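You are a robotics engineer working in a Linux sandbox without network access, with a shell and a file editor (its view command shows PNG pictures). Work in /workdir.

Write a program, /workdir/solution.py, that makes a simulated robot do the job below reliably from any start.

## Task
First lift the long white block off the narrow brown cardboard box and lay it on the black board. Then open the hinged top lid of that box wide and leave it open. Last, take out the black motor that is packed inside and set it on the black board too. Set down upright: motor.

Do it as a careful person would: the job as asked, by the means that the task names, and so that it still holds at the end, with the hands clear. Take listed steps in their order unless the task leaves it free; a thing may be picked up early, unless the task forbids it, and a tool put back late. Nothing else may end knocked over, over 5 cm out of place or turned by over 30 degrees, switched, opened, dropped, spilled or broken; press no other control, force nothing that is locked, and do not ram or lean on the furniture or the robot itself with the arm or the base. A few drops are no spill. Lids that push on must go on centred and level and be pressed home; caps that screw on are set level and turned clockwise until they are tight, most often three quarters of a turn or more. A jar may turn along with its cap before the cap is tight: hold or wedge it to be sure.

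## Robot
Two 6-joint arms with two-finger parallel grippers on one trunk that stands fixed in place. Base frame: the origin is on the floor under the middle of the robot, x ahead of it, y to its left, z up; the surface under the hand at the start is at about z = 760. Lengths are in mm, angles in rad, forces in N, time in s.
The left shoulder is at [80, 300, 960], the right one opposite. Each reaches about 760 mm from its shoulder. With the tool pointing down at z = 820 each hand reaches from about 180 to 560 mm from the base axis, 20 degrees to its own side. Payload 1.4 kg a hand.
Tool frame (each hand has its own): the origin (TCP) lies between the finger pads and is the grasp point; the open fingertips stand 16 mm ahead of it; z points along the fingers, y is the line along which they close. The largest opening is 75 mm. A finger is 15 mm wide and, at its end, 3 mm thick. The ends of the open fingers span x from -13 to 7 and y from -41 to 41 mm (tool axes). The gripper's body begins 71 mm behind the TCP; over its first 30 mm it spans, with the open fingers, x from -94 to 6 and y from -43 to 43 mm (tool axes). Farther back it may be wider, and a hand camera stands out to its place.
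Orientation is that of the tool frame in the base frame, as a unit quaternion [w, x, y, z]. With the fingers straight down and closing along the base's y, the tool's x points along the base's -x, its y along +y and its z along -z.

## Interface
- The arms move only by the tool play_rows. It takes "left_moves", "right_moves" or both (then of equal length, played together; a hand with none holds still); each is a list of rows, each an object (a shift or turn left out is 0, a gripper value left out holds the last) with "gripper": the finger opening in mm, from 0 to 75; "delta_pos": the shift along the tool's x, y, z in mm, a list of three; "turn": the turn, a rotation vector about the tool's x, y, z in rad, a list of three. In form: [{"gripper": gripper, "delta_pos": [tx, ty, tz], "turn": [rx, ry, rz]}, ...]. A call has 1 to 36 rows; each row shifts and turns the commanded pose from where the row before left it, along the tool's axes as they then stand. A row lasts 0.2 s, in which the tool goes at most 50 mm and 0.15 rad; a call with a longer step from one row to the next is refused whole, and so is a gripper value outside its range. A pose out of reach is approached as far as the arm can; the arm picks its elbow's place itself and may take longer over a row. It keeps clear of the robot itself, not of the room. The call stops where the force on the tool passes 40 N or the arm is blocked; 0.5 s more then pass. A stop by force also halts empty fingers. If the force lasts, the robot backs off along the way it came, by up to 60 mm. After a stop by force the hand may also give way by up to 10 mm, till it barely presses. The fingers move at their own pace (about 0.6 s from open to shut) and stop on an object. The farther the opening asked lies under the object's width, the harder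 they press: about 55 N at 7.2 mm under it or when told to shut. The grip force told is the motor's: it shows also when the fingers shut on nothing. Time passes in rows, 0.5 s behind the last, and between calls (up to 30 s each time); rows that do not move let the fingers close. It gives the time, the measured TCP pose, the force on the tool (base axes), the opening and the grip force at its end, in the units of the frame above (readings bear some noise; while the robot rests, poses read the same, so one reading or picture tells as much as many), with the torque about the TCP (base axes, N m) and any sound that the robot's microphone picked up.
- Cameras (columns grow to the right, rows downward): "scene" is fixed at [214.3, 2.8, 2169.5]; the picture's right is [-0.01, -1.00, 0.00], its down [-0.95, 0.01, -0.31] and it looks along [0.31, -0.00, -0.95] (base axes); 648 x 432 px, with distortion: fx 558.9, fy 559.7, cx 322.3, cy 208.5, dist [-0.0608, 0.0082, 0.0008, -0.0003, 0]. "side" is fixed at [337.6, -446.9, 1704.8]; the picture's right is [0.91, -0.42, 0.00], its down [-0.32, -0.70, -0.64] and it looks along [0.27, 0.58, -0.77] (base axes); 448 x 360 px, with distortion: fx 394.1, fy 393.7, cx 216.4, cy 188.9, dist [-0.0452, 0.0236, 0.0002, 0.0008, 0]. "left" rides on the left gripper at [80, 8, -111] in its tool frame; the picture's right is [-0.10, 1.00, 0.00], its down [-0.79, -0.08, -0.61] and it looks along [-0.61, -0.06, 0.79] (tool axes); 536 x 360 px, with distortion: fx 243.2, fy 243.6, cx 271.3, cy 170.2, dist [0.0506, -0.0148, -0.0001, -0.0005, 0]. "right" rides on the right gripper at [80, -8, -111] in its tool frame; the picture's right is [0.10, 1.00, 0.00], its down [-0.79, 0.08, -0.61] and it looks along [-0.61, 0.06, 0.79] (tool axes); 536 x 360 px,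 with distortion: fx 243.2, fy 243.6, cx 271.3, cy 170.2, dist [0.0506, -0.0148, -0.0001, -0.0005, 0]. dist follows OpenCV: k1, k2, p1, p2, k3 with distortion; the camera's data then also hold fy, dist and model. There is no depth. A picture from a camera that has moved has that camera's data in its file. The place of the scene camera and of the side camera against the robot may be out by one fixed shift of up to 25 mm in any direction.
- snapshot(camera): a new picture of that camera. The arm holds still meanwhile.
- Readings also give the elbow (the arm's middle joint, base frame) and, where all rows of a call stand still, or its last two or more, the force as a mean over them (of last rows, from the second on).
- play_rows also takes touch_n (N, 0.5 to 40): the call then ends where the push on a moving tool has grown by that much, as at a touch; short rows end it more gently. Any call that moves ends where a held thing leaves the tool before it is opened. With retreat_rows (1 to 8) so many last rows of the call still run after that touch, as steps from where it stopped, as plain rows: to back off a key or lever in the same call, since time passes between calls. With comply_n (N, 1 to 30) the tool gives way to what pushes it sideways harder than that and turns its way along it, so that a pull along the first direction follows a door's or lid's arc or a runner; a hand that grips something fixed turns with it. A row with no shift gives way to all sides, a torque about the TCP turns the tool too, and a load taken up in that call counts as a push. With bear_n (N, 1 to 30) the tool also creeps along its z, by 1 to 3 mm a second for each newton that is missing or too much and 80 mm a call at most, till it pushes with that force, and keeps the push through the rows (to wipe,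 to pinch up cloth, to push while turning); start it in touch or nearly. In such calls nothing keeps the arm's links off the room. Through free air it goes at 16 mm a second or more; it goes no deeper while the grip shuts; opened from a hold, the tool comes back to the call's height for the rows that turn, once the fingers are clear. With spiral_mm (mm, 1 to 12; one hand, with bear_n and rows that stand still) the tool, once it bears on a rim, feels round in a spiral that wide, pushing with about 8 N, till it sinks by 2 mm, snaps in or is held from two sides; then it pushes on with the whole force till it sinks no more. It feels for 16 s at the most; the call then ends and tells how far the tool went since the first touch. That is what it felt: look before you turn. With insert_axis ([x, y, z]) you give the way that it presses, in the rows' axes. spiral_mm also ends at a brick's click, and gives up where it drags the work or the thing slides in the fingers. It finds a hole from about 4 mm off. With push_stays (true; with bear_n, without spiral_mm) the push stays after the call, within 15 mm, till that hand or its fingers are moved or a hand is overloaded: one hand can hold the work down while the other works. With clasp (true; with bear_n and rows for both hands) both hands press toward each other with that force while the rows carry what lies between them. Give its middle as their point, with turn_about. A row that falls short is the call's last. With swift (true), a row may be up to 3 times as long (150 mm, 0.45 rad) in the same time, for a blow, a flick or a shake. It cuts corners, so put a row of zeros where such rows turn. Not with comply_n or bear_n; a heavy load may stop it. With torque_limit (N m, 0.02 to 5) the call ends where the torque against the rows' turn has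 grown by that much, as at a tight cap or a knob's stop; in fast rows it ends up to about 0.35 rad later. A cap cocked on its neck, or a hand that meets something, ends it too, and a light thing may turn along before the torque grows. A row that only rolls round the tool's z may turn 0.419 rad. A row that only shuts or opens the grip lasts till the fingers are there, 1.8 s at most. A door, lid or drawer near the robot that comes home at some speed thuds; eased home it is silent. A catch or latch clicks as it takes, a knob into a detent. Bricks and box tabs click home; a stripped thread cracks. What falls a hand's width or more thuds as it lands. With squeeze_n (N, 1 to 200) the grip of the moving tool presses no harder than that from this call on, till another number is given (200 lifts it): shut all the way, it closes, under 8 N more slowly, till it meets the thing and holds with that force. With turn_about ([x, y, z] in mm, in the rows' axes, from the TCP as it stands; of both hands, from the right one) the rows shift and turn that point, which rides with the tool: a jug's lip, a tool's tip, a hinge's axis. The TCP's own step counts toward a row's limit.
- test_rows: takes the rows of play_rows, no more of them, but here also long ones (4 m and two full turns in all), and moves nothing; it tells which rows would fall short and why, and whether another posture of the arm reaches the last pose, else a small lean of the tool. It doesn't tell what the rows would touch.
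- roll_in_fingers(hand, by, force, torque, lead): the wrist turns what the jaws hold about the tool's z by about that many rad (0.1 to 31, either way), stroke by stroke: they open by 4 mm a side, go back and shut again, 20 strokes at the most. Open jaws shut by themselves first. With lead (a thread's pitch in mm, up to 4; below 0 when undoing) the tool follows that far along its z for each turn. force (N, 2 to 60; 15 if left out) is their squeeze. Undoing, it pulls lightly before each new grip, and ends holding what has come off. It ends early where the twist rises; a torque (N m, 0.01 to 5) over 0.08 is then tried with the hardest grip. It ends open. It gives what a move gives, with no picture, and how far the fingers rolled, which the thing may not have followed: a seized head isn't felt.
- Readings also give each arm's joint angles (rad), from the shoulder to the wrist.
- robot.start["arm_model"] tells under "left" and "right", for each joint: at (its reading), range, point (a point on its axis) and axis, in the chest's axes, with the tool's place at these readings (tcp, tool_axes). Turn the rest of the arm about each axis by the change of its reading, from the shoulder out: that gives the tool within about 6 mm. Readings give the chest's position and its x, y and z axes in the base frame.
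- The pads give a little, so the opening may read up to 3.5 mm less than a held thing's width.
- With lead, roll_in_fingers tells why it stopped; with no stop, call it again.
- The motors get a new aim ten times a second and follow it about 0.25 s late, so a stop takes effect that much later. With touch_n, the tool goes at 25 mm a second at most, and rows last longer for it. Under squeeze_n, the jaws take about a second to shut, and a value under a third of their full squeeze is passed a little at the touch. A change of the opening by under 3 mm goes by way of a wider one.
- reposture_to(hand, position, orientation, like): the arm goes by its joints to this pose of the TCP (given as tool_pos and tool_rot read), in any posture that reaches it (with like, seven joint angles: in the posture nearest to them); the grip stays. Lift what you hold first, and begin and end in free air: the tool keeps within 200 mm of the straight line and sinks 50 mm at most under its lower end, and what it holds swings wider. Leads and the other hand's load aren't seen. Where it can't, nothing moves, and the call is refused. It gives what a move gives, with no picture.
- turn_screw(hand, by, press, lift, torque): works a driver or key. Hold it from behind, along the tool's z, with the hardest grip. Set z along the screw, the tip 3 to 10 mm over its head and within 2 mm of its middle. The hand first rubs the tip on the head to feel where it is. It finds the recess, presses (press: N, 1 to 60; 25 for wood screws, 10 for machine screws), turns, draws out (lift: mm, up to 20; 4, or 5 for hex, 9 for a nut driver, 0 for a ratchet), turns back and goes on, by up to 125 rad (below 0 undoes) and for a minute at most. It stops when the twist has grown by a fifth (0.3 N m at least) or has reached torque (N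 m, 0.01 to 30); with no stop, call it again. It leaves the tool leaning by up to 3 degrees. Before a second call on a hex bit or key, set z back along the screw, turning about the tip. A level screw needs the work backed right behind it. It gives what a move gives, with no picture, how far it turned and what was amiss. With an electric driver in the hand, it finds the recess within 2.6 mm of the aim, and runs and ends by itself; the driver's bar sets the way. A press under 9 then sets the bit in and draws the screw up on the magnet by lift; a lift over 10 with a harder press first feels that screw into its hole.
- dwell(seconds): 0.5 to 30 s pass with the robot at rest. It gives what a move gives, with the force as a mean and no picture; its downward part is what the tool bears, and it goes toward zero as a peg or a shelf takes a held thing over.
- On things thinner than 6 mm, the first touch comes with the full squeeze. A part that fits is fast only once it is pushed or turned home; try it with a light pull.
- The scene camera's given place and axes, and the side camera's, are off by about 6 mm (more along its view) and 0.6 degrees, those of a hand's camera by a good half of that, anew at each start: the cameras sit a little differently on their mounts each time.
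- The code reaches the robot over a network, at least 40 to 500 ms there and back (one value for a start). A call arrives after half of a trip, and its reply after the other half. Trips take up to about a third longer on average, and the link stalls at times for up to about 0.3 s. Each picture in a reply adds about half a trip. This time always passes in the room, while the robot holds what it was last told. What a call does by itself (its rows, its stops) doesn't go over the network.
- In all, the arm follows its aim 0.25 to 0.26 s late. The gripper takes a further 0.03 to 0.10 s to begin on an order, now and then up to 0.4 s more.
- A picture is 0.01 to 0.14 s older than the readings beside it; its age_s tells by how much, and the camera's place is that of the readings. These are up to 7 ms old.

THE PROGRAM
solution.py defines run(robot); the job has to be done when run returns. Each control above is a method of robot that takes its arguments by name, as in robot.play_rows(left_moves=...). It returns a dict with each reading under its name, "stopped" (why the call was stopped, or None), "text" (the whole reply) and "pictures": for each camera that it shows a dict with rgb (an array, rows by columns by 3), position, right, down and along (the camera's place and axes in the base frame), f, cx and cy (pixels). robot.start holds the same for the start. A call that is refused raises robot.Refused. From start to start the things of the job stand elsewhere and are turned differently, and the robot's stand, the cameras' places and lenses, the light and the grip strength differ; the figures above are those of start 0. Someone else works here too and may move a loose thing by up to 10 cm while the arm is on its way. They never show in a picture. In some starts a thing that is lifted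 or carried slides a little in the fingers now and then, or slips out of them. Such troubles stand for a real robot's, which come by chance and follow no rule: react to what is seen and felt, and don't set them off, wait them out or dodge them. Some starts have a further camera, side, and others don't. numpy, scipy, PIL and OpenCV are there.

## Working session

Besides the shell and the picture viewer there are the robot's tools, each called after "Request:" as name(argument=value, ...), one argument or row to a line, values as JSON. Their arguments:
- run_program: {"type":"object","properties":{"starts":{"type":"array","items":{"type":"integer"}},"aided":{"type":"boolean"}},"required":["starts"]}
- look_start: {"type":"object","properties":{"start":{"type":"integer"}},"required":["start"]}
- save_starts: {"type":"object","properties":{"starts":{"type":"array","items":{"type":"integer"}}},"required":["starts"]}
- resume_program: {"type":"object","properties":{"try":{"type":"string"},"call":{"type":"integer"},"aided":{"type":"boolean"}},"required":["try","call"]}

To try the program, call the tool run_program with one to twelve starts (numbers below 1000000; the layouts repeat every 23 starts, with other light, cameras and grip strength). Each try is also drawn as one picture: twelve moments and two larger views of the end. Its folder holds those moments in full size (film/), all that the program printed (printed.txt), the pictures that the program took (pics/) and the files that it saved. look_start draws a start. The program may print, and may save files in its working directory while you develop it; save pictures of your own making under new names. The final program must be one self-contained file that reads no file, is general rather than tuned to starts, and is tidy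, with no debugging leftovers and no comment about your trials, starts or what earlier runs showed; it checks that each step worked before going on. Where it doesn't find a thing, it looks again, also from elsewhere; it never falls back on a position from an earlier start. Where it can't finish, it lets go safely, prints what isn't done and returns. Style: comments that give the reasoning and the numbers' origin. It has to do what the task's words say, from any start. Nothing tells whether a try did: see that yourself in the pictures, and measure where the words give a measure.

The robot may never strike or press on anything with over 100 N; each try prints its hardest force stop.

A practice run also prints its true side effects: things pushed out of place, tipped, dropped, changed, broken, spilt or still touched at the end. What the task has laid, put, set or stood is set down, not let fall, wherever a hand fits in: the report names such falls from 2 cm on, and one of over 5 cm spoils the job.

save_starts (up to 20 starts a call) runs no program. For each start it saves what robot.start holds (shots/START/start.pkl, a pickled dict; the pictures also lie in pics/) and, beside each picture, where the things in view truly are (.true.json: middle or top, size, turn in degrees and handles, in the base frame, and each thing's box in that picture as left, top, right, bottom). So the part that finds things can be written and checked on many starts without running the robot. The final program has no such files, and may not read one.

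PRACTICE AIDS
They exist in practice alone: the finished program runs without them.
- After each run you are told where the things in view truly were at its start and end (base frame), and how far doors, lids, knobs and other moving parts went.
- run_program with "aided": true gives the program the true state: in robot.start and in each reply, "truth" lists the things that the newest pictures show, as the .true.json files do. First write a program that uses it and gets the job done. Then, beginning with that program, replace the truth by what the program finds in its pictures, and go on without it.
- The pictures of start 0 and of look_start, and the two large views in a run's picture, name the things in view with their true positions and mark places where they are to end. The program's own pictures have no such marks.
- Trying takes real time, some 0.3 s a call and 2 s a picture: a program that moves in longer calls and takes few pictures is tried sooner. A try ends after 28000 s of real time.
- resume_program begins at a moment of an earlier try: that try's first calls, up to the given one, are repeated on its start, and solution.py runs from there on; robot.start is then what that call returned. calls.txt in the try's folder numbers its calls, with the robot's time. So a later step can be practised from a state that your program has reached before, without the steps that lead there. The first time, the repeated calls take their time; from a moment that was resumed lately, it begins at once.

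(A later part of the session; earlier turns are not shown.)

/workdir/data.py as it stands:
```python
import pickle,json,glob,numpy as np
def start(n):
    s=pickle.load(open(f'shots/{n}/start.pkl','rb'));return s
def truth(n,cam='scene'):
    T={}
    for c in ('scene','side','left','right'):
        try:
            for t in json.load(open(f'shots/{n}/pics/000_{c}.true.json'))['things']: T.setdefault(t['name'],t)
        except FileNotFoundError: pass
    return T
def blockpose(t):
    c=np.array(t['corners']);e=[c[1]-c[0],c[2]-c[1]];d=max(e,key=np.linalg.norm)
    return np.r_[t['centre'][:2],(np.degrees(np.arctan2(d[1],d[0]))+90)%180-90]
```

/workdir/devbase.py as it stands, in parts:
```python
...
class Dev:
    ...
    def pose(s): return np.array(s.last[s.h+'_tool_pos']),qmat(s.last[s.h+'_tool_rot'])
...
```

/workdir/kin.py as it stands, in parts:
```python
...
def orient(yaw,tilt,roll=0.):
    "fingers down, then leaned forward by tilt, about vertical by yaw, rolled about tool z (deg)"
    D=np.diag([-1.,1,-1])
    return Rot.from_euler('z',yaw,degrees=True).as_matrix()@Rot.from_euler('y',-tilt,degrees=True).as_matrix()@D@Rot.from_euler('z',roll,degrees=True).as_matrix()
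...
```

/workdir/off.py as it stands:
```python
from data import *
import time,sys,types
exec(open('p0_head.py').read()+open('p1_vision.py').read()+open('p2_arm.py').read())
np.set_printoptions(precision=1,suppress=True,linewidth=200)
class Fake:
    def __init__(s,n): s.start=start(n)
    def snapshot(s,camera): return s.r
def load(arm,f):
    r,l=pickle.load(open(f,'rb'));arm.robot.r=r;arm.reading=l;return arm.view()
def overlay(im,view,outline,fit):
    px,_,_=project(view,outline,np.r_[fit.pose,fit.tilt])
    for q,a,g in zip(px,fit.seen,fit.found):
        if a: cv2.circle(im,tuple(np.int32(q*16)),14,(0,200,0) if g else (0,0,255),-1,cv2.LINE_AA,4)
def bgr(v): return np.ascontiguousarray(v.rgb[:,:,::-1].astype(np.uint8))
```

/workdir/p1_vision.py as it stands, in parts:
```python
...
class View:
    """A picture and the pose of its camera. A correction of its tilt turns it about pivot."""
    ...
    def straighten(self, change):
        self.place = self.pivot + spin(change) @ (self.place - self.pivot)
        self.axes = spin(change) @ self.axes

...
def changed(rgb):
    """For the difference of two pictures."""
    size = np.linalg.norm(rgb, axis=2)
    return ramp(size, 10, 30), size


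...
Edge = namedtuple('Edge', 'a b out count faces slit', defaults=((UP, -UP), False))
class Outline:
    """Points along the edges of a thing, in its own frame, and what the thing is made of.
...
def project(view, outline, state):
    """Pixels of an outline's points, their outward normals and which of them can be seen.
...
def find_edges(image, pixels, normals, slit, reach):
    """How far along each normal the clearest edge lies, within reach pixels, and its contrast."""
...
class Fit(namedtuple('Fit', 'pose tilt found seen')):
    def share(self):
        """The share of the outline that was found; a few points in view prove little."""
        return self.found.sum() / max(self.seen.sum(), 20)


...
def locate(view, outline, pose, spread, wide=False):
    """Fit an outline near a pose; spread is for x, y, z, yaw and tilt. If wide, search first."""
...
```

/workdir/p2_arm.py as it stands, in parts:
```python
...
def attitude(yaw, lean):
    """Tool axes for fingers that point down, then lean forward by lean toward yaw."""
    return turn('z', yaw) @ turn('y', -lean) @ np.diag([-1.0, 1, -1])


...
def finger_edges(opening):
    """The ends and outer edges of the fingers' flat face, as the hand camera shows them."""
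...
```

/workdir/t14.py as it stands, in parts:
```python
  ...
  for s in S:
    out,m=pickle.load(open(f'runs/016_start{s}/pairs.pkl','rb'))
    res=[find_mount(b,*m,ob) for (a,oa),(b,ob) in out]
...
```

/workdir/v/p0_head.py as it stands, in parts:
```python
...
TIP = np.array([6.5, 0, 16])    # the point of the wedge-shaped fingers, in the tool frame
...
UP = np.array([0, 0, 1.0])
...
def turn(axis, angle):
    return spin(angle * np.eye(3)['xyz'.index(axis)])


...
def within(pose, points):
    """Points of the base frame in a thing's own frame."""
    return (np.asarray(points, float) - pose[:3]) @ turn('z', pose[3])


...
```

Request:
run_program(
  starts=[1,12,20,21,10,17],
  aided=true,
)

```text
start 1: the program ran to its end; ended at 179 s after 207 calls; force stops 0; side effects: none; picture: runs/017_start1/film.png
truly, at the start (base frame, mm): white block middle [613.0, 160.0, 883.0]; black board middle [492.0, -98.0, 768.0], turned -96.0 degrees; cardboard box lid middle [588.0, 160.0, 874.0], turned to -0.0 degrees (shut 0.0, open 150.0); yellow sticky flag middle [524.0, -318.0, 760.0], turned 138.0 degrees; flat usb plug middle [466.0, 456.0, 764.0], turned -5.0 degrees; small screwdriver middle [563.0, -394.0, 767.0], turned -53.0 degrees; yellow sticky flag middle [459.0, -87.0, 779.0], turned 174.0 degrees; usb lead middle [616.0, 304.0, 764.0]; cardboard box middle [591.0, 160.0, 816.0], turned 90.0 degrees; eraser middle [450.0, -520.0, 766.0], turned -110.0 degrees; yellow sticky flag middle [395.0, -66.0, 777.0], turned 81.0 degrees; driver bit middle [629.0, -398.0, 763.0], turned -88.0 degrees; sticky note pad middle [610.0, -439.0, 769.0], turned -70.0 degrees; yellow pencil middle [664.0, -426.0, 764.0], turned -92.0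 degrees; data lead middle [717.0, 243.0, 766.0]; jog button middle [630.0, 570.0, 803.0], slid to -0.0 (shut 0.0, open 3.0)
truly, at the end (base frame, mm): white block middle [582.0, 167.0, 883.0]; black board middle [492.0, -98.0, 768.0], turned -96.0 degrees; cardboard box lid middle [555.0, 168.0, 874.0], turned to -0.0 degrees (shut 0.0, open 150.0); long stepper motor middle [569.0, 168.0, 796.0], turned 89.0 degrees; cardboard box middle [559.0, 168.0, 816.0], turned 89.0 degrees; usb lead middle [616.0, 304.0, 764.0]; eraser middle [450.0, -520.0, 766.0], turned -110.0 degrees; yellow sticky flag middle [395.0, -66.0, 777.0], turned 81.0 degrees; data lead middle [717.0, 243.0, 766.0]; yellow sticky flag middle [459.0, -87.0, 779.0], turned 174.0 degrees; marker pen middle [460.0, -650.0, 769.0], turned -78.0 degrees; flat usb plug middle [466.0, 456.0, 764.0], turned -5.0 degrees; data plug middle [562.0, 456.0, 764.0], turned 30.0 degrees; yellow sticky flag middle [524.0, -318.0, 760.0], turned 138.0 degrees; small screwdriver middle [563.0, -394.0, 767.0], turned -53.0 degrees; sticky note pad middle [610.0, -439.0, 769.0], turned -70.0 degrees
truly, parts that move: cardboard box lid turns from 0 (shut) to 150 (open) degrees: -0 at the start, -0 to 9.3 on the way, -0 at the end; jog button slides from 0 (shut) to 3 (open) mm: -0 at the start, -0 to -0 on the way, -0 at the end; red stop knob slides from 0 (shut) to 7 (open) mm: 0 at the start, 0 to 0 on the way, 0 at the end; self test button slides from 0 (shut) to 2 (open) mm: -0 at the start, -0 to -0 on the way, -0 at the end; home button slides from 0 (shut) to 2 (open) mm: -0 at the start, -0 to -0 on the way, -0 at the end; clear button slides from 0 (shut) to 2 (open) mm: -0 at the start, -0 to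 -0 on the way, -0 at the end; control box power switch turns from -9 (shut) to 9 (open) degrees: 9 at the start, 9 to 9 on the way, 9 at the end

start 12: the program ran to its end; ended at 245 s after 217 calls; force stops 0; side effects: none; picture: runs/017_start12/film.png
truly, at the start (base frame, mm): white block middle [613.0, 160.0, 883.0]; black board middle [487.0, -99.0, 768.0], turned 87.0 degrees; cardboard box lid middle [588.0, 160.0, 874.0], turned to -0.0 degrees (shut 0.0, open 150.0); yellow sticky flag middle [524.0, -318.0, 760.0], turned 138.0 degrees; flat usb plug middle [466.0, 456.0, 764.0], turned -5.0 degrees; small screwdriver middle [563.0, -394.0, 767.0], turned -53.0 degrees; eraser middle [450.0, -520.0, 766.0], turned -110.0 degrees; cardboard box middle [591.0, 160.0, 816.0], turned 90.0 degrees; usb lead middle [616.0, 304.0, 764.0]; yellow sticky flag middle [521.0, -108.0, 779.0], turned -3.0 degrees; data plug middle [562.0, 456.0, 764.0], turned 30.0 degrees; driver bit middle [629.0, -398.0, 763.0], turned -88.0 degrees; sticky note pad middle [610.0, -439.0, 769.0], turned -70.0 degrees; yellow sticky flag middle [585.0, -126.0, 777.0], turned -96.0 degrees; yellow pencil middle [664.0, -426.0, 764.0], turned -92.0 degrees; data lead middle [717.0, 243.0, 766.0]
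truly, at the end (base frame, mm): white block middle [598.0, 170.0, 883.0]; black board middle [487.0, -99.0, 768.0], turned 87.0 degrees; cardboard box lid middle [563.0, 169.0, 874.0], turned to -0.0 degrees (shut 0.0, open 150.0); long stepper motor middle [575.0, 170.0, 796.0], turned 91.0 degrees; cardboard box middle [566.0, 169.0, 816.0], turned 91.0 degrees; usb lead middle [616.0, 304.0, 764.0]; eraser middle [450.0, -520.0, 766.0], turned -110.0 degrees; data lead middle [717.0, 243.0, 766.0]; marker pen middle [460.0, -650.0, 769.0], turned -78.0 degrees; yellow sticky flag middle [521.0, -108.0, 779.0], turned -3.0 degrees; data plug middle [562.0, 456.0, 764.0], turned 30.0 degrees; yellow sticky flag middle [585.0, -126.0, 777.0], turned -96.0 degrees; yellow sticky flag middle [524.0, -318.0, 760.0], turned 138.0 degrees; sticky note pad middle [610.0, -439.0, 769.0], turned -70.0 degrees; small screwdriver middle [563.0, -394.0, 767.0], turned -53.0 degrees; control box power switch middle [752.0, -86.0, 796.0], turned to 9.0 degrees (shut -9.0, open 9.0)
truly, parts that move: cardboard box lid turns from 0 (shut) to 150 (open) degrees: -0 at the start, -0 to 8.6 on the way, -0 at the end; jog button slides from 0 (shut) to 3 (open) mm: -0 at the start, -0 to -0 on the way, -0 at the end; self test button slides from 0 (shut) to 2 (open) mm: -0 at the start, -0 to -0 on the way, -0 at the end; control box power switch turns from -9 (shut) to 9 (open) degrees: 9 at the start, 9 to 9 on the way, 9 at the end; home button slides from 0 (shut) to 2 (open) mm: -0 at the start, -0 to -0 on the way, -0 at the end; clear button slides from 0 (shut) to 2 (open) mm: -0 at the start, -0 to -0 on the way, -0 at the end

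start 20: the program ran to its end; ended at 185 s after 226 calls; force stops 0; side effects: none; picture: runs/017_start20/film.png
truly, at the start (base frame, mm): white block middle [613.0, 160.0, 883.0]; black board middle [547.0, -113.0, 768.0], turned 179.0 degrees; cardboard box lid middle [588.0, 160.0, 874.0], turned to -0.0 degrees (shut 0.0, open 150.0); yellow sticky flag middle [524.0, -318.0, 760.0], turned 138.0 degrees; flat usb plug middle [466.0, 456.0, 764.0], turned -5.0 degrees; small screwdriver middle [563.0, -394.0, 767.0], turned -53.0 degrees; usb lead middle [616.0, 304.0, 764.0]; cardboard box middle [591.0, 160.0, 816.0], turned 90.0 degrees; eraser middle [450.0, -520.0, 766.0], turned -110.0 degrees; data plug middle [562.0, 456.0, 764.0], turned 30.0 degrees; driver bit middle [629.0, -398.0, 763.0], turned -88.0 degrees; sticky note pad middle [610.0, -439.0, 769.0], turned -70.0 degrees; yellow sticky flag middle [554.0, -78.0, 779.0], turned 90.0 degrees; yellow pencil middle [664.0, -426.0, 764.0], turned -92.0 degrees; data lead middle [717.0, 243.0, 766.0]; yellow sticky flag middle [569.0, -14.0, 777.0], turned -3.0 degrees
truly, at the end (base frame, mm): white block middle [594.0, 165.0, 883.0]; black board middle [547.0, -113.0, 768.0], turned 179.0 degrees; cardboard box lid middle [568.0, 165.0, 874.0], turned to -0.0 degrees (shut 0.0, open 150.0); long stepper motor middle [570.0, 165.0, 796.0], turned 90.0 degrees; cardboard box middle [571.0, 165.0, 816.0], turned 90.0 degrees; usb lead middle [616.0, 304.0, 764.0]; yellow sticky flag middle [569.0, -14.0, 777.0], turned -3.0 degrees; eraser middle [450.0, -520.0, 766.0], turned -110.0 degrees; yellow sticky flag middle [554.0, -78.0, 779.0], turned 90.0 degrees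; data lead middle [717.0, 243.0, 766.0]; marker pen middle [460.0, -650.0, 769.0], turned -78.0 degrees; flat usb plug middle [466.0, 456.0, 764.0], turned -5.0 degrees; data plug middle [562.0, 456.0, 764.0], turned 30.0 degrees; yellow sticky flag middle [524.0, -318.0, 760.0], turned 138.0 degrees; small screwdriver middle [563.0, -394.0, 767.0], turned -53.0 degrees; sticky note pad middle [610.0, -439.0, 769.0], turned -70.0 degrees
truly, parts that move: cardboard box lid turns from 0 (shut) to 150 (open) degrees: -0 at the start, -0 to 9.9 on the way, -0 at the end; jog button slides from 0 (shut) to 3 (open) mm: -0 at the start, -0 to -0 on the way, -0 at the end; red stop knob slides from 0 (shut) to 7 (open) mm: 0 at the start, 0 to 0 on the way, 0 at the end; self test button slides from 0 (shut) to 2 (open) mm: -0 at the start, -0 to -0 on the way, -0 at the end; control box power switch turns from -9 (shut) to 9 (open) degrees: 9 at the start, 9 to 9 on the way, 9 at the end; home button slides from 0 (shut) to 2 (open) mm: -0 at the start, -0 to -0 on the way, -0 at the end; clear button slides from 0 (shut) to 2 (open) mm: -0 at the start, -0 to -0 on the way, -0 at the end

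start 21: the program ran to its end; ended at 173 s after 224 calls; force stops 0; side effects: none; picture: runs/017_start21/film.png
truly, at the start (base frame, mm): white block middle [613.0, 160.0, 883.0]; black board middle [493.0, -116.0, 769.0], turned -98.0 degrees; cardboard box lid middle [588.0, 160.0, 874.0], turned to -0.0 degrees (shut 0.0, open 150.0); yellow sticky flag middle [524.0, -318.0, 760.0], turned 138.0 degrees; flat usb plug middle [466.0, 456.0, 764.0], turned -5.0 degrees; small screwdriver middle [563.0, -394.0, 767.0], turned -53.0 degrees; yellow sticky flag middle [460.0, -105.0, 779.0], turned 172.0 degrees; yellow sticky flag middle [397.0, -81.0, 777.0], turned 79.0 degrees; usb lead middle [616.0, 304.0, 764.0]; cardboard box middle [591.0, 160.0, 816.0], turned 90.0 degrees; eraser middle [450.0, -520.0, 766.0], turned -110.0 degrees; data plug middle [562.0, 456.0, 764.0], turned 30.0 degrees; driver bit middle [629.0, -398.0, 763.0], turned -88.0 degrees; sticky note pad middle [610.0, -439.0, 769.0], turned -70.0 degrees; yellow pencil middle [664.0, -426.0, 764.0], turned -92.0 degrees; data lead middle [717.0, 243.0, 766.0]
truly, at the end (base frame, mm): white block middle [588.0, 168.0, 883.0]; black board middle [493.0, -116.0, 769.0], turned -98.0 degrees; cardboard box lid middle [558.0, 165.0, 874.0], turned to -0.0 degrees (shut 0.0, open 150.0); cardboard box middle [561.0, 165.0, 816.0], turned 90.0 degrees; usb lead middle [616.0, 304.0, 764.0]; eraser middle [450.0, -520.0, 766.0], turned -110.0 degrees; data lead middle [717.0, 243.0, 766.0]; yellow sticky flag middle [397.0, -81.0, 777.0], turned 79.0 degrees; marker pen middle [460.0, -650.0, 769.0], turned -78.0 degrees; yellow sticky flag middle [460.0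, -105.0, 779.0], turned 172.0 degrees; flat usb plug middle [466.0, 456.0, 764.0], turned -5.0 degrees; data plug middle [562.0, 456.0, 764.0], turned 30.0 degrees; yellow sticky flag middle [524.0, -318.0, 760.0], turned 138.0 degrees; small screwdriver middle [563.0, -394.0, 767.0], turned -53.0 degrees; sticky note pad middle [610.0, -439.0, 769.0], turned -70.0 degrees; driver bit middle [629.0, -398.0, 763.0], turned -88.0 degrees
truly, parts that move: cardboard box lid turns from 0 (shut) to 150 (open) degrees: -0 at the start, -0 to 8 on the way, -0 at the end; jog button slides from 0 (shut) to 3 (open) mm: -0 at the start, -0 to -0 on the way, -0 at the end; red stop knob slides from 0 (shut) to 7 (open) mm: 0 at the start, 0 to 0 on the way, 0 at the end; self test button slides from 0 (shut) to 2 (open) mm: -0 at the start, -0 to -0 on the way, -0 at the end; home button slides from 0 (shut) to 2 (open) mm: -0 at the start, -0 to -0 on the way, -0 at the end; clear button slides from 0 (shut) to 2 (open) mm: -0 at the start, -0 to -0 on the way, -0 at the end; control box power switch turns from -9 (shut) to 9 (open) degrees: 9 at the start, 9 to 9 on the way, 9 at the end

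start 10: the program ran to its end; ended at 220 s after 194 calls; force stops 0; side effects: none; picture: runs/017_start10/film.png
truly, at the start (base frame, mm): white block middle [635.0, 158.0, 883.0]; black board middle [529.0, -151.0, 769.0], turned 176.0 degrees; cardboard box lid middle [588.0, 160.0, 874.0], turned to -0.0 degrees (shut 0.0, open 150.0); yellow sticky flag middle [524.0, -318.0, 760.0], turned 138.0 degrees; flat usb plug middle [466.0, 456.0, 764.0], turned -5.0 degrees; small screwdriver middle [563.0, -394.0, 767.0], turned -53.0 degrees; usb lead middle [616.0, 304.0, 764.0]; cardboard box middle [591.0, 160.0, 816.0], turned 90.0 degrees; eraser middle [450.0, -520.0, 766.0], turned -110.0 degrees; data plug middle [562.0, 456.0, 764.0], turned 30.0 degrees; yellow sticky flag middle [539.0, -117.0, 779.0], turned 86.0 degrees; driver bit middle [629.0, -398.0, 763.0], turned -88.0 degrees; sticky note pad middle [610.0, -439.0, 769.0], turned -70.0 degrees; yellow pencil middle [664.0, -426.0, 764.0], turned -92.0 degrees; yellow sticky flag middle [557.0, -53.0, 777.0], turned -7.0 degrees; data lead middle [717.0, 243.0, 766.0]
truly, at the end (base frame, mm): white block middle [612.0, 166.0, 883.0]; black board middle [529.0, -151.0, 769.0], turned 176.0 degrees; cardboard box lid middle [563.0, 167.0, 874.0], turned to -0.0 degrees (shut 0.0, open 150.0); long stepper motor middle [572.0, 168.0, 796.0], turned 90.0 degrees; cardboard box middle [566.0, 167.0, 816.0], turned 90.0 degrees; usb lead middle [616.0, 304.0, 764.0]; eraser middle [450.0, -520.0, 766.0], turned -110.0 degrees; yellow sticky flag middle [557.0, -53.0, 777.0], turned -7.0 degrees; data lead middle [717.0, 243.0, 766.0]; marker pen middle [460.0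, -650.0, 769.0], turned -78.0 degrees; yellow sticky flag middle [539.0, -117.0, 779.0], turned 86.0 degrees; flat usb plug middle [466.0, 456.0, 764.0], turned -5.0 degrees; data plug middle [562.0, 456.0, 764.0], turned 30.0 degrees; yellow sticky flag middle [524.0, -318.0, 760.0], turned 138.0 degrees; sticky note pad middle [610.0, -439.0, 769.0], turned -70.0 degrees; small screwdriver middle [563.0, -394.0, 767.0], turned -53.0 degrees
truly, parts that move: cardboard box lid turns from 0 (shut) to 150 (open) degrees: -0 at the start, -0 to 8.8 on the way, -0 at the end; jog button slides from 0 (shut) to 3 (open) mm: -0 at the start, -0 to -0 on the way, -0 at the end; red stop knob slides from 0 (shut) to 7 (open) mm: 0 at the start, 0 to 0 on the way, 0 at the end; control box power switch turns from -9 (shut) to 9 (open) degrees: 9 at the start, 9 to 9 on the way, 9 at the end; self test button slides from 0 (shut) to 2 (open) mm: -0 at the start, -0 to -0 on the way, -0 at the end; home button slides from 0 (shut) to 2 (open) mm: -0 at the start, -0 to -0 on the way, -0 at the end; clear button slides from 0 (shut) to 2 (open) mm: -0 at the start, -0 to -0 on the way, -0 at the end

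start 17: the program ran to its end; ended at 174 s after 201 calls; force stops 0; side effects: none; picture: runs/017_start17/film.png
truly, at the start (base frame, mm): white block middle [623.0, 152.0, 883.0]; black board middle [584.0, -76.0, 768.0], turned -92.0 degrees; cardboard box lid middle [588.0, 160.0, 874.0], turned to -0.0 degrees (shut 0.0, open 150.0); yellow sticky flag middle [524.0, -318.0, 760.0], turned 138.0 degrees; flat usb plug middle [466.0, 456.0, 764.0], turned -5.0 degrees; small screwdriver middle [563.0, -394.0, 767.0], turned -53.0 degrees; cardboard box middle [591.0, 160.0, 816.0], turned 90.0 degrees; eraser middle [450.0, -520.0, 766.0], turned -110.0 degrees; usb lead middle [616.0, 304.0, 764.0]; data plug middle [562.0, 456.0, 764.0], turned 30.0 degrees; driver bit middle [629.0, -398.0, 763.0], turned -88.0 degrees; sticky note pad middle [610.0, -439.0, 769.0], turned -70.0 degrees; yellow sticky flag middle [485.0, -52.0, 777.0], turned 85.0 degrees; yellow sticky flag middle [549.0, -69.0, 779.0], turned 178.0 degrees; yellow pencil middle [664.0, -426.0, 764.0], turned -92.0 degrees; data lead middle [717.0, 243.0, 766.0]
truly, at the end (base frame, mm): white block middle [596.0, 159.0, 883.0]; black board middle [584.0, -76.0, 768.0], turned -92.0 degrees; cardboard box lid middle [560.0, 168.0, 874.0], turned to -0.0 degrees (shut 0.0, open 150.0); long stepper motor middle [562.0, 168.0, 796.0], turned 90.0 degrees; cardboard box middle [564.0, 168.0, 816.0], turned 90.0 degrees; usb lead middle [616.0, 304.0, 764.0]; eraser middle [450.0, -520.0, 766.0], turned -110.0 degrees; yellow sticky flag middle [485.0, -52.0, 777.0], turned 85.0 degrees; yellow sticky flag middle [549.0, -69.0, 779.0], turned 178.0 degrees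; data lead middle [717.0, 243.0, 766.0]; marker pen middle [460.0, -650.0, 769.0], turned -78.0 degrees; flat usb plug middle [466.0, 456.0, 764.0], turned -5.0 degrees; data plug middle [562.0, 456.0, 764.0], turned 30.0 degrees; yellow sticky flag middle [524.0, -318.0, 760.0], turned 138.0 degrees; sticky note pad middle [610.0, -439.0, 769.0], turned -70.0 degrees; small screwdriver middle [563.0, -394.0, 767.0], turned -53.0 degrees
truly, parts that move: cardboard box lid turns from 0 (shut) to 150 (open) degrees: -0 at the start, -0 to 11 on the way, -0 at the end; jog button slides from 0 (shut) to 3 (open) mm: -0 at the start, -0 to -0 on the way, -0 at the end; red stop knob slides from 0 (shut) to 7 (open) mm: 0 at the start, 0 to 0 on the way, 0 at the end; self test button slides from 0 (shut) to 2 (open) mm: -0 at the start, -0 to -0 on the way, -0 at the end; home button slides from 0 (shut) to 2 (open) mm: -0 at the start, -0 to -0 on the way, -0 at the end; control box power switch turns from -9 (shut) to 9 (open) degrees: 9 at the start, 9 to 9 on the way, 9 at the end; clear button slides from 0 (shut) to 2 (open) mm: -0 at the start, -0 to -0 on the way, -0 at the end
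```

```bash
cd /workdir && for s in 1 12 20 21 10 17; do echo == $s; grep -E '^(MOUNT|PINCH)' runs/017_start$s/log.txt | sed -e 's/block \[[^|]*|//' -e 's/board[^|]*|//' -e 's/motor[^|]*|//' | cut -c1-150; grep ^CONTACT runs/017_start$s/log.txt | sed -e 's/\].*//' | awk '{printf "%s ",$NF}'; echo; done
```

```text
== 1
MOUNT [-5.4 -1.2 -0.4]
PINCH 1 5 [-78.4   1.7  -2. ] [-78.6   1.5  -3.7] 70.5 70.2 5.2   lid 7.1 |  box [585,163,816] 90 0
PINCH 2 5 [-78.    0.6  -1.7] [-78.1   1.2  -1.5] 70.4 70.8 7.3   lid 0.4 | box [578,164,826] 90 5
PINCH 6 1.5 [-76.1   0.4  -7.1] [-76.    0.2  -7.6] 70.7 70.7 4.2   lid 8.5 |  box [576,164,816] 90 0
PINCH 4 5 [-75.8  -1.1  -4.1] [-75.6  -0.7  -4.2] 70.3 71.1 8.2   lid 1.1 | box [564,166,824] 90 4
PINCH 0 5 [-77.2   0.2  -1.2] [-76.7   0.4  -1. ] 70.4 70.5 5.5   lid 8.3 |  box [561,167,816] 89 0
PINCH 7 2.5 [-78.6   0.9  -7.3] [-79.2   1.2  -8.8] 70.8 71.4 4.7   lid 9.3 |  box [556,168,816] 89 0
3.1 3.1 3.1 3.1 3.1 3.1 
== 12
MOUNT [ 1.7 -0.3 -3. ]
PINCH 1 5 [-76.9  -1.   -1.6] [-77.   -0.7  -1.8] 70.5 70.4 5.8   lid 0.1 | box [579,160,825] 90 5
PINCH 2 5 [-75.8  -0.1  -2.3] [-75.6   0.1  -3.1] 70.6 70.7 7.7   lid 0.3 | box [571,164,826] 90 6
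PINCH 6 1.5 [-78.    0.2  -6.5] [-77.8   0.3  -6.7] 70.5 70.6 5.3   lid 8.3 |  box [571,164,816] 91 0
PINCH 4 5 [-82.4   1.2  -6.9] [-82.6   0.7  -8.2] 70.8 70.7 3.1   lid 8.6 |  box [571,166,817] 90 0
PINCH 0 5 [-78.6   0.9  -2.2] [-78.6   0.8  -2.4] 70.5 70.4 5.9   lid 6.1 |  box [563,168,816] 90 0
PINCH 7 2.5 [-78.9   0.1  -7.5] [-79.1  -0.1  -7.9] 70.8 70.7 4.2   lid 6.8 |  box [563,170,817] 91 1
2.8 2.8 2.8 2.6 2.9 2.7 
== 20
MOUNT [-2.3 -0.8  8. ]
PINCH 1 5 [-76.6  -0.2  -1.1] [-76.2   0.4  -1.1] 70.4 70.3 5.7   lid 6.2 |  box [588,161,816] 90 0
PINCH 2 5 [-78.1  -1.5  -1.1] [-78.2  -0.5  -1.2] 70.9 70.4 6.2   lid 7.7 |  box [586,160,816] 90 0
PINCH 6 1.5 [-77.7   0.3  -5.8] [-79.1   0.5  -9.4] 70.8 71.1 4.7   lid 9.2 |  box [582,161,816] 90 0
PINCH 4 5 [-76.4   1.   -4.1] [-77.3   0.9  -5.9] 70.8 70.2 5.0   lid 9.5 |  box [580,162,816] 90 0
PINCH 0 5 [-77.7   0.6   0.4] [-78.    0.3  -0.6] 70.5 70.5 7.0   lid 9.3 |  box [574,164,817] 90 0
PINCH 7 2.5 [-76.4   0.3  -7.2] [-76.3   0.1  -7.2] 70.3 70.3 4.2   lid 9.9 |  box [571,165,816] 90 0
2.8 2.8 2.7 2.8 2.8 2.8 
== 21
MOUNT [-1.5  1.8  3.6]
PINCH 1 5 [-77.9  -0.9  -4.1] [-78.1  -0.7  -4.2] 70.8 70.3 5.7   lid 8 |  box [586,161,817] 90 0
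PINCH 2 5 [-78.6   0.8  -3.1] [-78.7  -0.1  -3. ] 70.8 70.9 6.8   lid 0.4 | box [576,163,824] 90 4
PINCH 6 1.5 [-77.   -0.1  -5.5] [-76.7   0.1  -6.2] 70.6 70.7 5.0   lid 6.7 |  box [575,163,817] 90 0
PINCH 4 5 [-77.4   0.9  -3.8] [-78.2   0.8  -6.8] 70.7 70.7 6.1   lid 0.5 | box [562,167,828] 90 7
PINCH 0 5 [-78.1   0.5  -0.5] [-78.1   0.5  -0.6] 70.5 70.6 7.2   lid 7.4 |  box [568,164,816] 90 0
PINCH 7 2.5 [-78.9   0.8  -6.3] [-78.4   0.8  -6.8] 70.9 70.8 6.3   lid 0.2 | box [556,167,829] 90 7
2.7 2.7 2.7 2.9 2.9 2.8 
== 10
MOUNT [-3.1 -0.3  4.2]
PINCH 1 5 [-76.9  -0.    0.1] [-77.    0.2   0.1] 70.9 70.9 6.2   lid 7.2 |  box [590,160,816] 90 0
PINCH 2 5 [-78.7   1.   -1.6] [-78.3   0.5  -2. ] 70.6 51.5 0.1   lid -0 | box [584,163,816] 90 0
PINCH 6 1.5 [-77.7   0.5  -6. ] [-77.2   0.6  -6.4] 70.8 60.6 0.1   lid -0 | box [582,163,816] 90 0
PINCH 4 5 [-79.2   1.1  -5. ] [-79.3   0.6  -5. ] 70.7 70.5 4.8   lid 8.2 |  box [576,165,816] 90 0
PINCH 0 5 [-76.2   0.7  -0.1] [-76.    0.7  -2.1] 70.8 70.5 5.2   lid 7.2 |  box [572,167,816] 90 0
PINCH 7 2.5 [-78.   -0.8  -7.6] [-77.9  -0.4  -7.6] 70.7 70.8 5.0   lid 8.8 |  box [566,167,816] 90 0
2.6 2.5 2.4 2.6 2.6 2.5 
== 17
MOUNT [-4.9  3.6 10. ]
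PINCH 1 5 [-78.    0.7  -1.1] [-77.8   0.4  -1.5] 70.9 70.2 4.2   lid 7.7 |  box [584,163,816] 89 0
PINCH 2 5 [-78.8   0.6  -1.7] [-77.3   0.3  -2.2] 71.0 71.0 7.1   lid 0.1 | box [573,164,828] 89 7
PINCH 6 1.5 [-79.9  -0.9  -6.4] [-80.7  -0.3  -8.7] 70.6 70.6 5.0   lid 11 |  box [571,165,817] 89 0
PINCH 4 5 [-77.1   0.   -4.3] [-77.3  -0.5  -5.1] 70.6 70.6 8.2   lid 7.1 |  box [566,167,817] 90 0
PINCH 0 5 [-77.3   0.8   0. ] [-77.5   0.4  -0.1] 70.5 70.2 5.1   lid 6.8 |  box [568,167,816] 90 0
PINCH 7 2.5 [-80.5  -0.8  -6.8] [-80.6  -0.2  -7.5] 70.7 70.8 5.3   lid 8.3 |  box [562,168,816] 90 0
2.1 2.4 2.5 2.5 2.6 2.5 
```

```bash
cd /workdir && ls runs/017_start1/pics | head -16 | tr '\n' ' '; cat runs/017_start1/pics/$(ls runs/017_start1/pics | grep left.json | sed -n 2p) | tr -d ' \n' | cut -c1-400; echo; cat > t16.py <<'EOF'
from off import *
import os
np.set_printoptions(precision=2,suppress=True,linewidth=200)
def pic(f):
    d=json.load(open(f[:-4]+'.json'));d['rgb']=cv2.imread(f)[:,:,::-1];return d
G=[]
for s in (1,12,20,21,10,17):
    fs=sorted(glob.glob(f'runs/017_start{s}/pics/*_left.png'))[1:3]
    m0,m=pickle.load(open(f'runs/017_start{s}/mount.pkl','rb'))
    a,v=[View(pic(f),*m) for f in fs]
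    v.rgb-=a.rgb*np.median((v.rgb+1)/(a.rgb+1))
    O=Outline(changed,finger_edges(8)+finger_edges(75),span=3)
    px,n,_=project(v,O,np.zeros(6));g,c=find_edges(changed(v.rgb)[1],px,n,O.slit,2);G.append(g)
G=np.array(G);med=np.median(G,0)
for e in range(O.edge.max()+1): print(e,O.points[O.edge==e][[0,-1],1:].ravel().round(1),med[O.edge==e],G.std(0)[O.edge==e].mean().round(2))
EOF
python3 t16.py
```

```text
000_left.json 000_left.png 000_right.json 000_right.png 000_scene.json 000_scene.png 000_side.json 000_side.png 002_scene.json 002_scene.png 007_left.json 007_left.png 010_left.json 010_left.png 012_left.json 012_left.png {"position":[317.6,457.9,1016.2],"right":[-0.4984,0.8622,0.0905],"down":[-0.4833,-0.363,0.7966],"along":[0.7198,0.3533,0.5976],"f":243.2,"cx":271.3,"cy":170.2,"fy":243.6,"dist":[0.0506,-0.0148,-0.0001,-0.0005,0],"model":"radial","age_s":0.041}

0 [ 7.  11.7 10.6 -7.7] [0.7  0.7  0.26 0.58 0.79 0.85 0.82 0.8 ] 0.32
1 [ 12.6 -13.7  25.8 -44.3] [ 0.38  0.38  0.3   0.26  0.2   0.15  0.11 -0.08] 0.31
2 [ 27.4 -49.9  27.1 -58.1] [0.49 1.49 1.87 1.82] 1.23
3 [ 5.1 16.5  5.9 16.5] [-0.23 -0.27 -0.23 -0.19] 0.12
4 [ -6.9  11.7 -10.3  -7.7] [0.87 0.85 0.87 0.89 0.91 0.93 0.93 0.95] 0.41
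5 [-12.5 -14.1 -26.9 -47.9] [ 0.58  0.55  0.48  0.38  0.29 -0.11  0.    0.  ] 0.49
6 [-28.6 -53.2 -28.3 -58.8] [ 0.    0.    0.   -0.44] 0.7
7 [-5.1 16.5 -5.9 16.5] [-0.35 -0.36 -0.35 -0.34] 0.05
8 [40.5 11.7 44.1 -7.7] [0.21 0.2  0.16 0.19 0.18 0.16 0.18 0.18] 0.06
9 [ 46.1 -13.7  59.3 -44.3] [ 0.07  0.03  0.   -0.04 -0.11 -0.17 -0.2  -0.32] 0.11
10 [ 60.9 -49.9  60.6 -58.1] [-0.97 -0.46 -0.25 -0.09] 0.1
11 [38.6 16.5 39.4 16.5] [-0.04 -0.09 -0.13 -0.19] 0.07
12 [-40.4  11.7 -43.8  -7.7] [0.24 0.14 0.12 0.16 0.23 0.19 0.3  0.29] 0.21
13 [-46.  -14.1 -60.4 -47.9] [ 0.18  0.08  0.02 -0.04 -0.13 -0.18 -0.25 -0.39] 0.18
14 [-62.1 -53.2 -61.8 -58.8] [-0.5  -0.26  0.08  0.31] 0.21
15 [-38.6  16.5 -39.4  16.5] [-0.44 -0.44 -0.42 -0.46] 0.59
```

```bash
cd /workdir && cat > t15.py <<'EOF'
from t14 import *
from t16 import pic
def mk(prof,tipz):
    edges=[]
    for s in (1,-1):
        line=[(6.5,s*y,z) for y,z in prof[s]];faces=(1,0,0),(-1,0,0)
        edges+=[Edge(a,b,(0,s,0),n,faces) for a,b,n in zip(line,line[1:],(10,10,4))]
        edges.append(Edge((6.5,s*39.6,tipz),(6.5,s*40.6,tipz),UP,5,faces))
    return Outline(changed,edges,span=3)
data=[]
for s in S:
    out,m=pickle.load(open(f'runs/016_start{s}/pairs.pkl','rb'))
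    for (a,oa),(b,ob) in out: data.append((s,a,b,m,None))
for s in (1,12,20,21,10,17):
    fs=sorted(glob.glob(f'runs/017_start{s}/pics/*_left.png'))[1:3]
    m0,m=pickle.load(open(f'runs/017_start{s}/mount.pkl','rb'));data.append((100+s,pic(fs[0]),pic(fs[1]),m0,m))
def fitall(O):
    G=[];last=None
    for s,a,b,m,mm in data:
        v=View(b,*m);A=np.float32(a['rgb']);v.rgb=v.rgb-A*np.median((v.rgb+1)/(A+1))
        f=locate(v,O,np.zeros(4),(12,12,12,.5,.5),True)
        st=np.r_[f.pose,f.tilt]
        px,n,_=project(v,O,st);g,c=find_edges(changed(v.rgb)[1],px,n,O.slit,2);G.append(np.where(f.found,g,np.nan))
        v.straighten(-np.r_[f.tilt,0]);place=within(f.pose,v.place);axes=turn('z',-f.pose[3])@v.axes
        tipc=(TIP-place)@axes
        if s!=last: print('\n',s,end=' ');last=s
        print((place-m[0]).round(1),tipc.round(1),'%.2f'%f.share(),end=' | ')
        if mm: print('tip in old frame',mm[0]+mm[1]@tipc-TIP,'vertical',(attitude(0,22)@(mm[0]+mm[1]@tipc-TIP))[2],end='')
    return np.array(G)
prof={1:[(41.4,13.8),(45.8,-11),(62.3,-50),(62.2,-62)],-1:[(41.3,13.8),(45.6,-11),(63.8,-54),(63.6,-62)]}
O=mk(prof,16.3);G=fitall(O);med=np.nanmedian(G,0);print()
for e in range(O.edge.max()+1): print(e,med[O.edge==e],np.nanstd(G,0)[O.edge==e].mean().round(2))
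EOF
sed -i 's/^G=\[\]$/G=[]\nif __name__!="__main__": S_=()\nelse: S_=(1,12,20,21,10,17)/; s/^for s in (1,12,20,21,10,17):/for s in S_:/; s/^G=np.array(G);med.*$/if S_: G=np.array(G);med=np.median(G,0)/; s/^for e in range(O.edge.max()+1)/for e in range(O.edge.max()+1 if S_ else 0)/' t16.py; python3 t15.py
```

```text
 4 [1.2 0.7 2.8] [ -0.5 -15.5 144.9] 1.00 | [1.2 1.  3.1] [ -0.5 -15.3 144.8] 1.00 | [1.3 1.1 2.8] [ -0.5 -15.4 145. ] 1.00 | [1.2 1.1 3.2] [ -0.5 -15.4 144.7] 1.00 | 
 0 [ 6.1  0.4 -8.2] [ -1.9 -19.5 156.5] 1.00 | [ 5.7  0.8 -7.7] [ -2.  -19.5 155.9] 0.98 | [ 5.6  0.8 -7.9] [ -2.  -19.5 156. ] 1.00 | [ 5.7  0.8 -7.7] [ -2.  -19.5 155.9] 1.00 | 
 9 [ 4.6 -0.1 -3.5] [  0.3 -18.5 151.8] 1.00 | [ 4.5 -0.2 -3.3] [  0.3 -18.4 151.5] 1.00 | [ 4.4 -0.  -3.4] [  0.3 -18.4 151.6] 1.00 | [ 4.3  0.2 -3.3] [  0.3 -18.3 151.4] 1.00 | 
 10 [-1.4  0.3  0.6] [ -0.8 -20.3 144.6] 1.00 | [-1.4  0.3  0.6] [ -0.9 -20.2 144.6] 1.00 | [-1.4  0.4  0.6] [ -0.9 -20.2 144.5] 1.00 | [-1.4  0.6  0.7] [ -0.9 -20.2 144.5] 1.00 | 
 11 [ 3.6 -2.4  0.3] [  2.  -16.8 147.7] 1.00 | [ 3.5 -2.   0.2] [  1.9 -16.7 147.8] 1.00 | [ 3.5 -1.9  0.2] [  1.9 -16.7 147.7] 1.00 | [ 3.5 -2.   0.5] [  1.9 -16.7 147.6] 1.00 | 
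 12 [ 3.7  0.4 -7.1] [ -1. -20. 154.] 1.00 | [ 3.9  0.1 -7.1] [ -1.  -19.9 154.1] 1.00 | [ 3.6  0.3 -7. ] [ -1.  -20.  153.8] 1.00 | [ 3.4  0.8 -7.1] [ -1.1 -19.9 153.9] 1.00 | 
 13 [1.1 0.3 2.3] [ -0.1 -16.9 144.7] 1.00 | [1.  0.3 2.3] [ -0.1 -16.9 144.7] 1.00 | [1.1 0.2 2.3] [ -0.1 -16.9 144.7] 1.00 | [1.1 0.4 2.1] [  0.  -17.  144.9] 1.00 | 
 14 [7.  0.5 0.4] [ -0.9 -13.8 149.8] 1.00 | [7.1 0.5 0.2] [ -0.9 -13.8 150.1] 1.00 | [ 7.2  0.5 -0.1] [ -0.9 -13.8 150.3] 1.00 | [6.8 0.7 0.3] [ -0.9 -13.7 149.8] 1.00 | 
 15 [ 7.9 -2.9 -3.4] [  2.5 -15.9 153.2] 1.00 | [ 8.1 -3.  -3.9] [  2.5 -15.8 153.8] 1.00 | [ 7.8 -2.8 -3.5] [  2.5 -15.8 153.3] 1.00 | [ 7.8 -2.9 -3.3] [  2.5 -15.8 153.1] 1.00 | 
 16 [-0.1 -1.2 -1. ] [  0.5 -19.6 146.6] 1.00 | [-0.4 -1.1 -1. ] [  0.5 -19.6 146.4] 1.00 | [-0.2 -1.  -1. ] [  0.5 -19.6 146.5] 1.00 | [-0.4 -1.1 -0.9] [  0.5 -19.6 146.3] 1.00 | 
 101 [-3.7 -0.8 -4.9] [ -0.6 -23.1 147.6] 1.00 | tip in old frame [-2.26 -0.31  4.18] vertical -3.0236886329062576
 112 [ 3.7  0.4 -6.7] [ -1.1 -19.9 153.7] 1.00 | tip in old frame [-2.12 -0.35  3.61] vertical -2.5535859747635707
 120 [-0.5  0.2  4.3] [ -1.2 -15.9 142.3] 0.91 | tip in old frame [-2.14 -0.41  3.55] vertical -2.4935195309216844
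 121 [ 0.4  2.  -0.2] [ -2.5 -19.4 146.4] 1.00 | tip in old frame [-2.13 -0.28  3.66] vertical -2.5988243027458293
 110 [-1.5  0.5  0.5] [ -0.9 -20.2 144.6] 1.00 | tip in old frame [-2.08 -0.33  3.47] vertical -2.4400486543976356
 117 [-3.1  4.3  7.1] [ -5.9 -17.6 138.5] 0.98 | tip in old frame [-1.77 -0.44  2.92] vertical -2.0458704381932717
0 [-0.    0.02  0.02  0.03  0.04  0.05  0.06  0.09  0.08  0.14] 0.07
1 [ 0.06  0.07  0.08  0.07  0.06  0.05  0.05  0.05  0.05 -0.08] 0.05
2 [-0.51 -0.15 -0.05  0.05] 0.1
3 [-0.05 -0.07 -0.08 -0.11 -0.15] 0.1
4 [-0.    0.01  0.03  0.03  0.03  0.05  0.07  0.07  0.08  0.14] 0.17
5 [ 0.16  0.12  0.12  0.09  0.05  0.06  0.04  0.   -0.04 -0.06] 0.17
6 [-0.24 -0.13  0.    0.12] 0.16
7 [-0.07 -0.06 -0.08 -0.11 -0.15] 0.18
```

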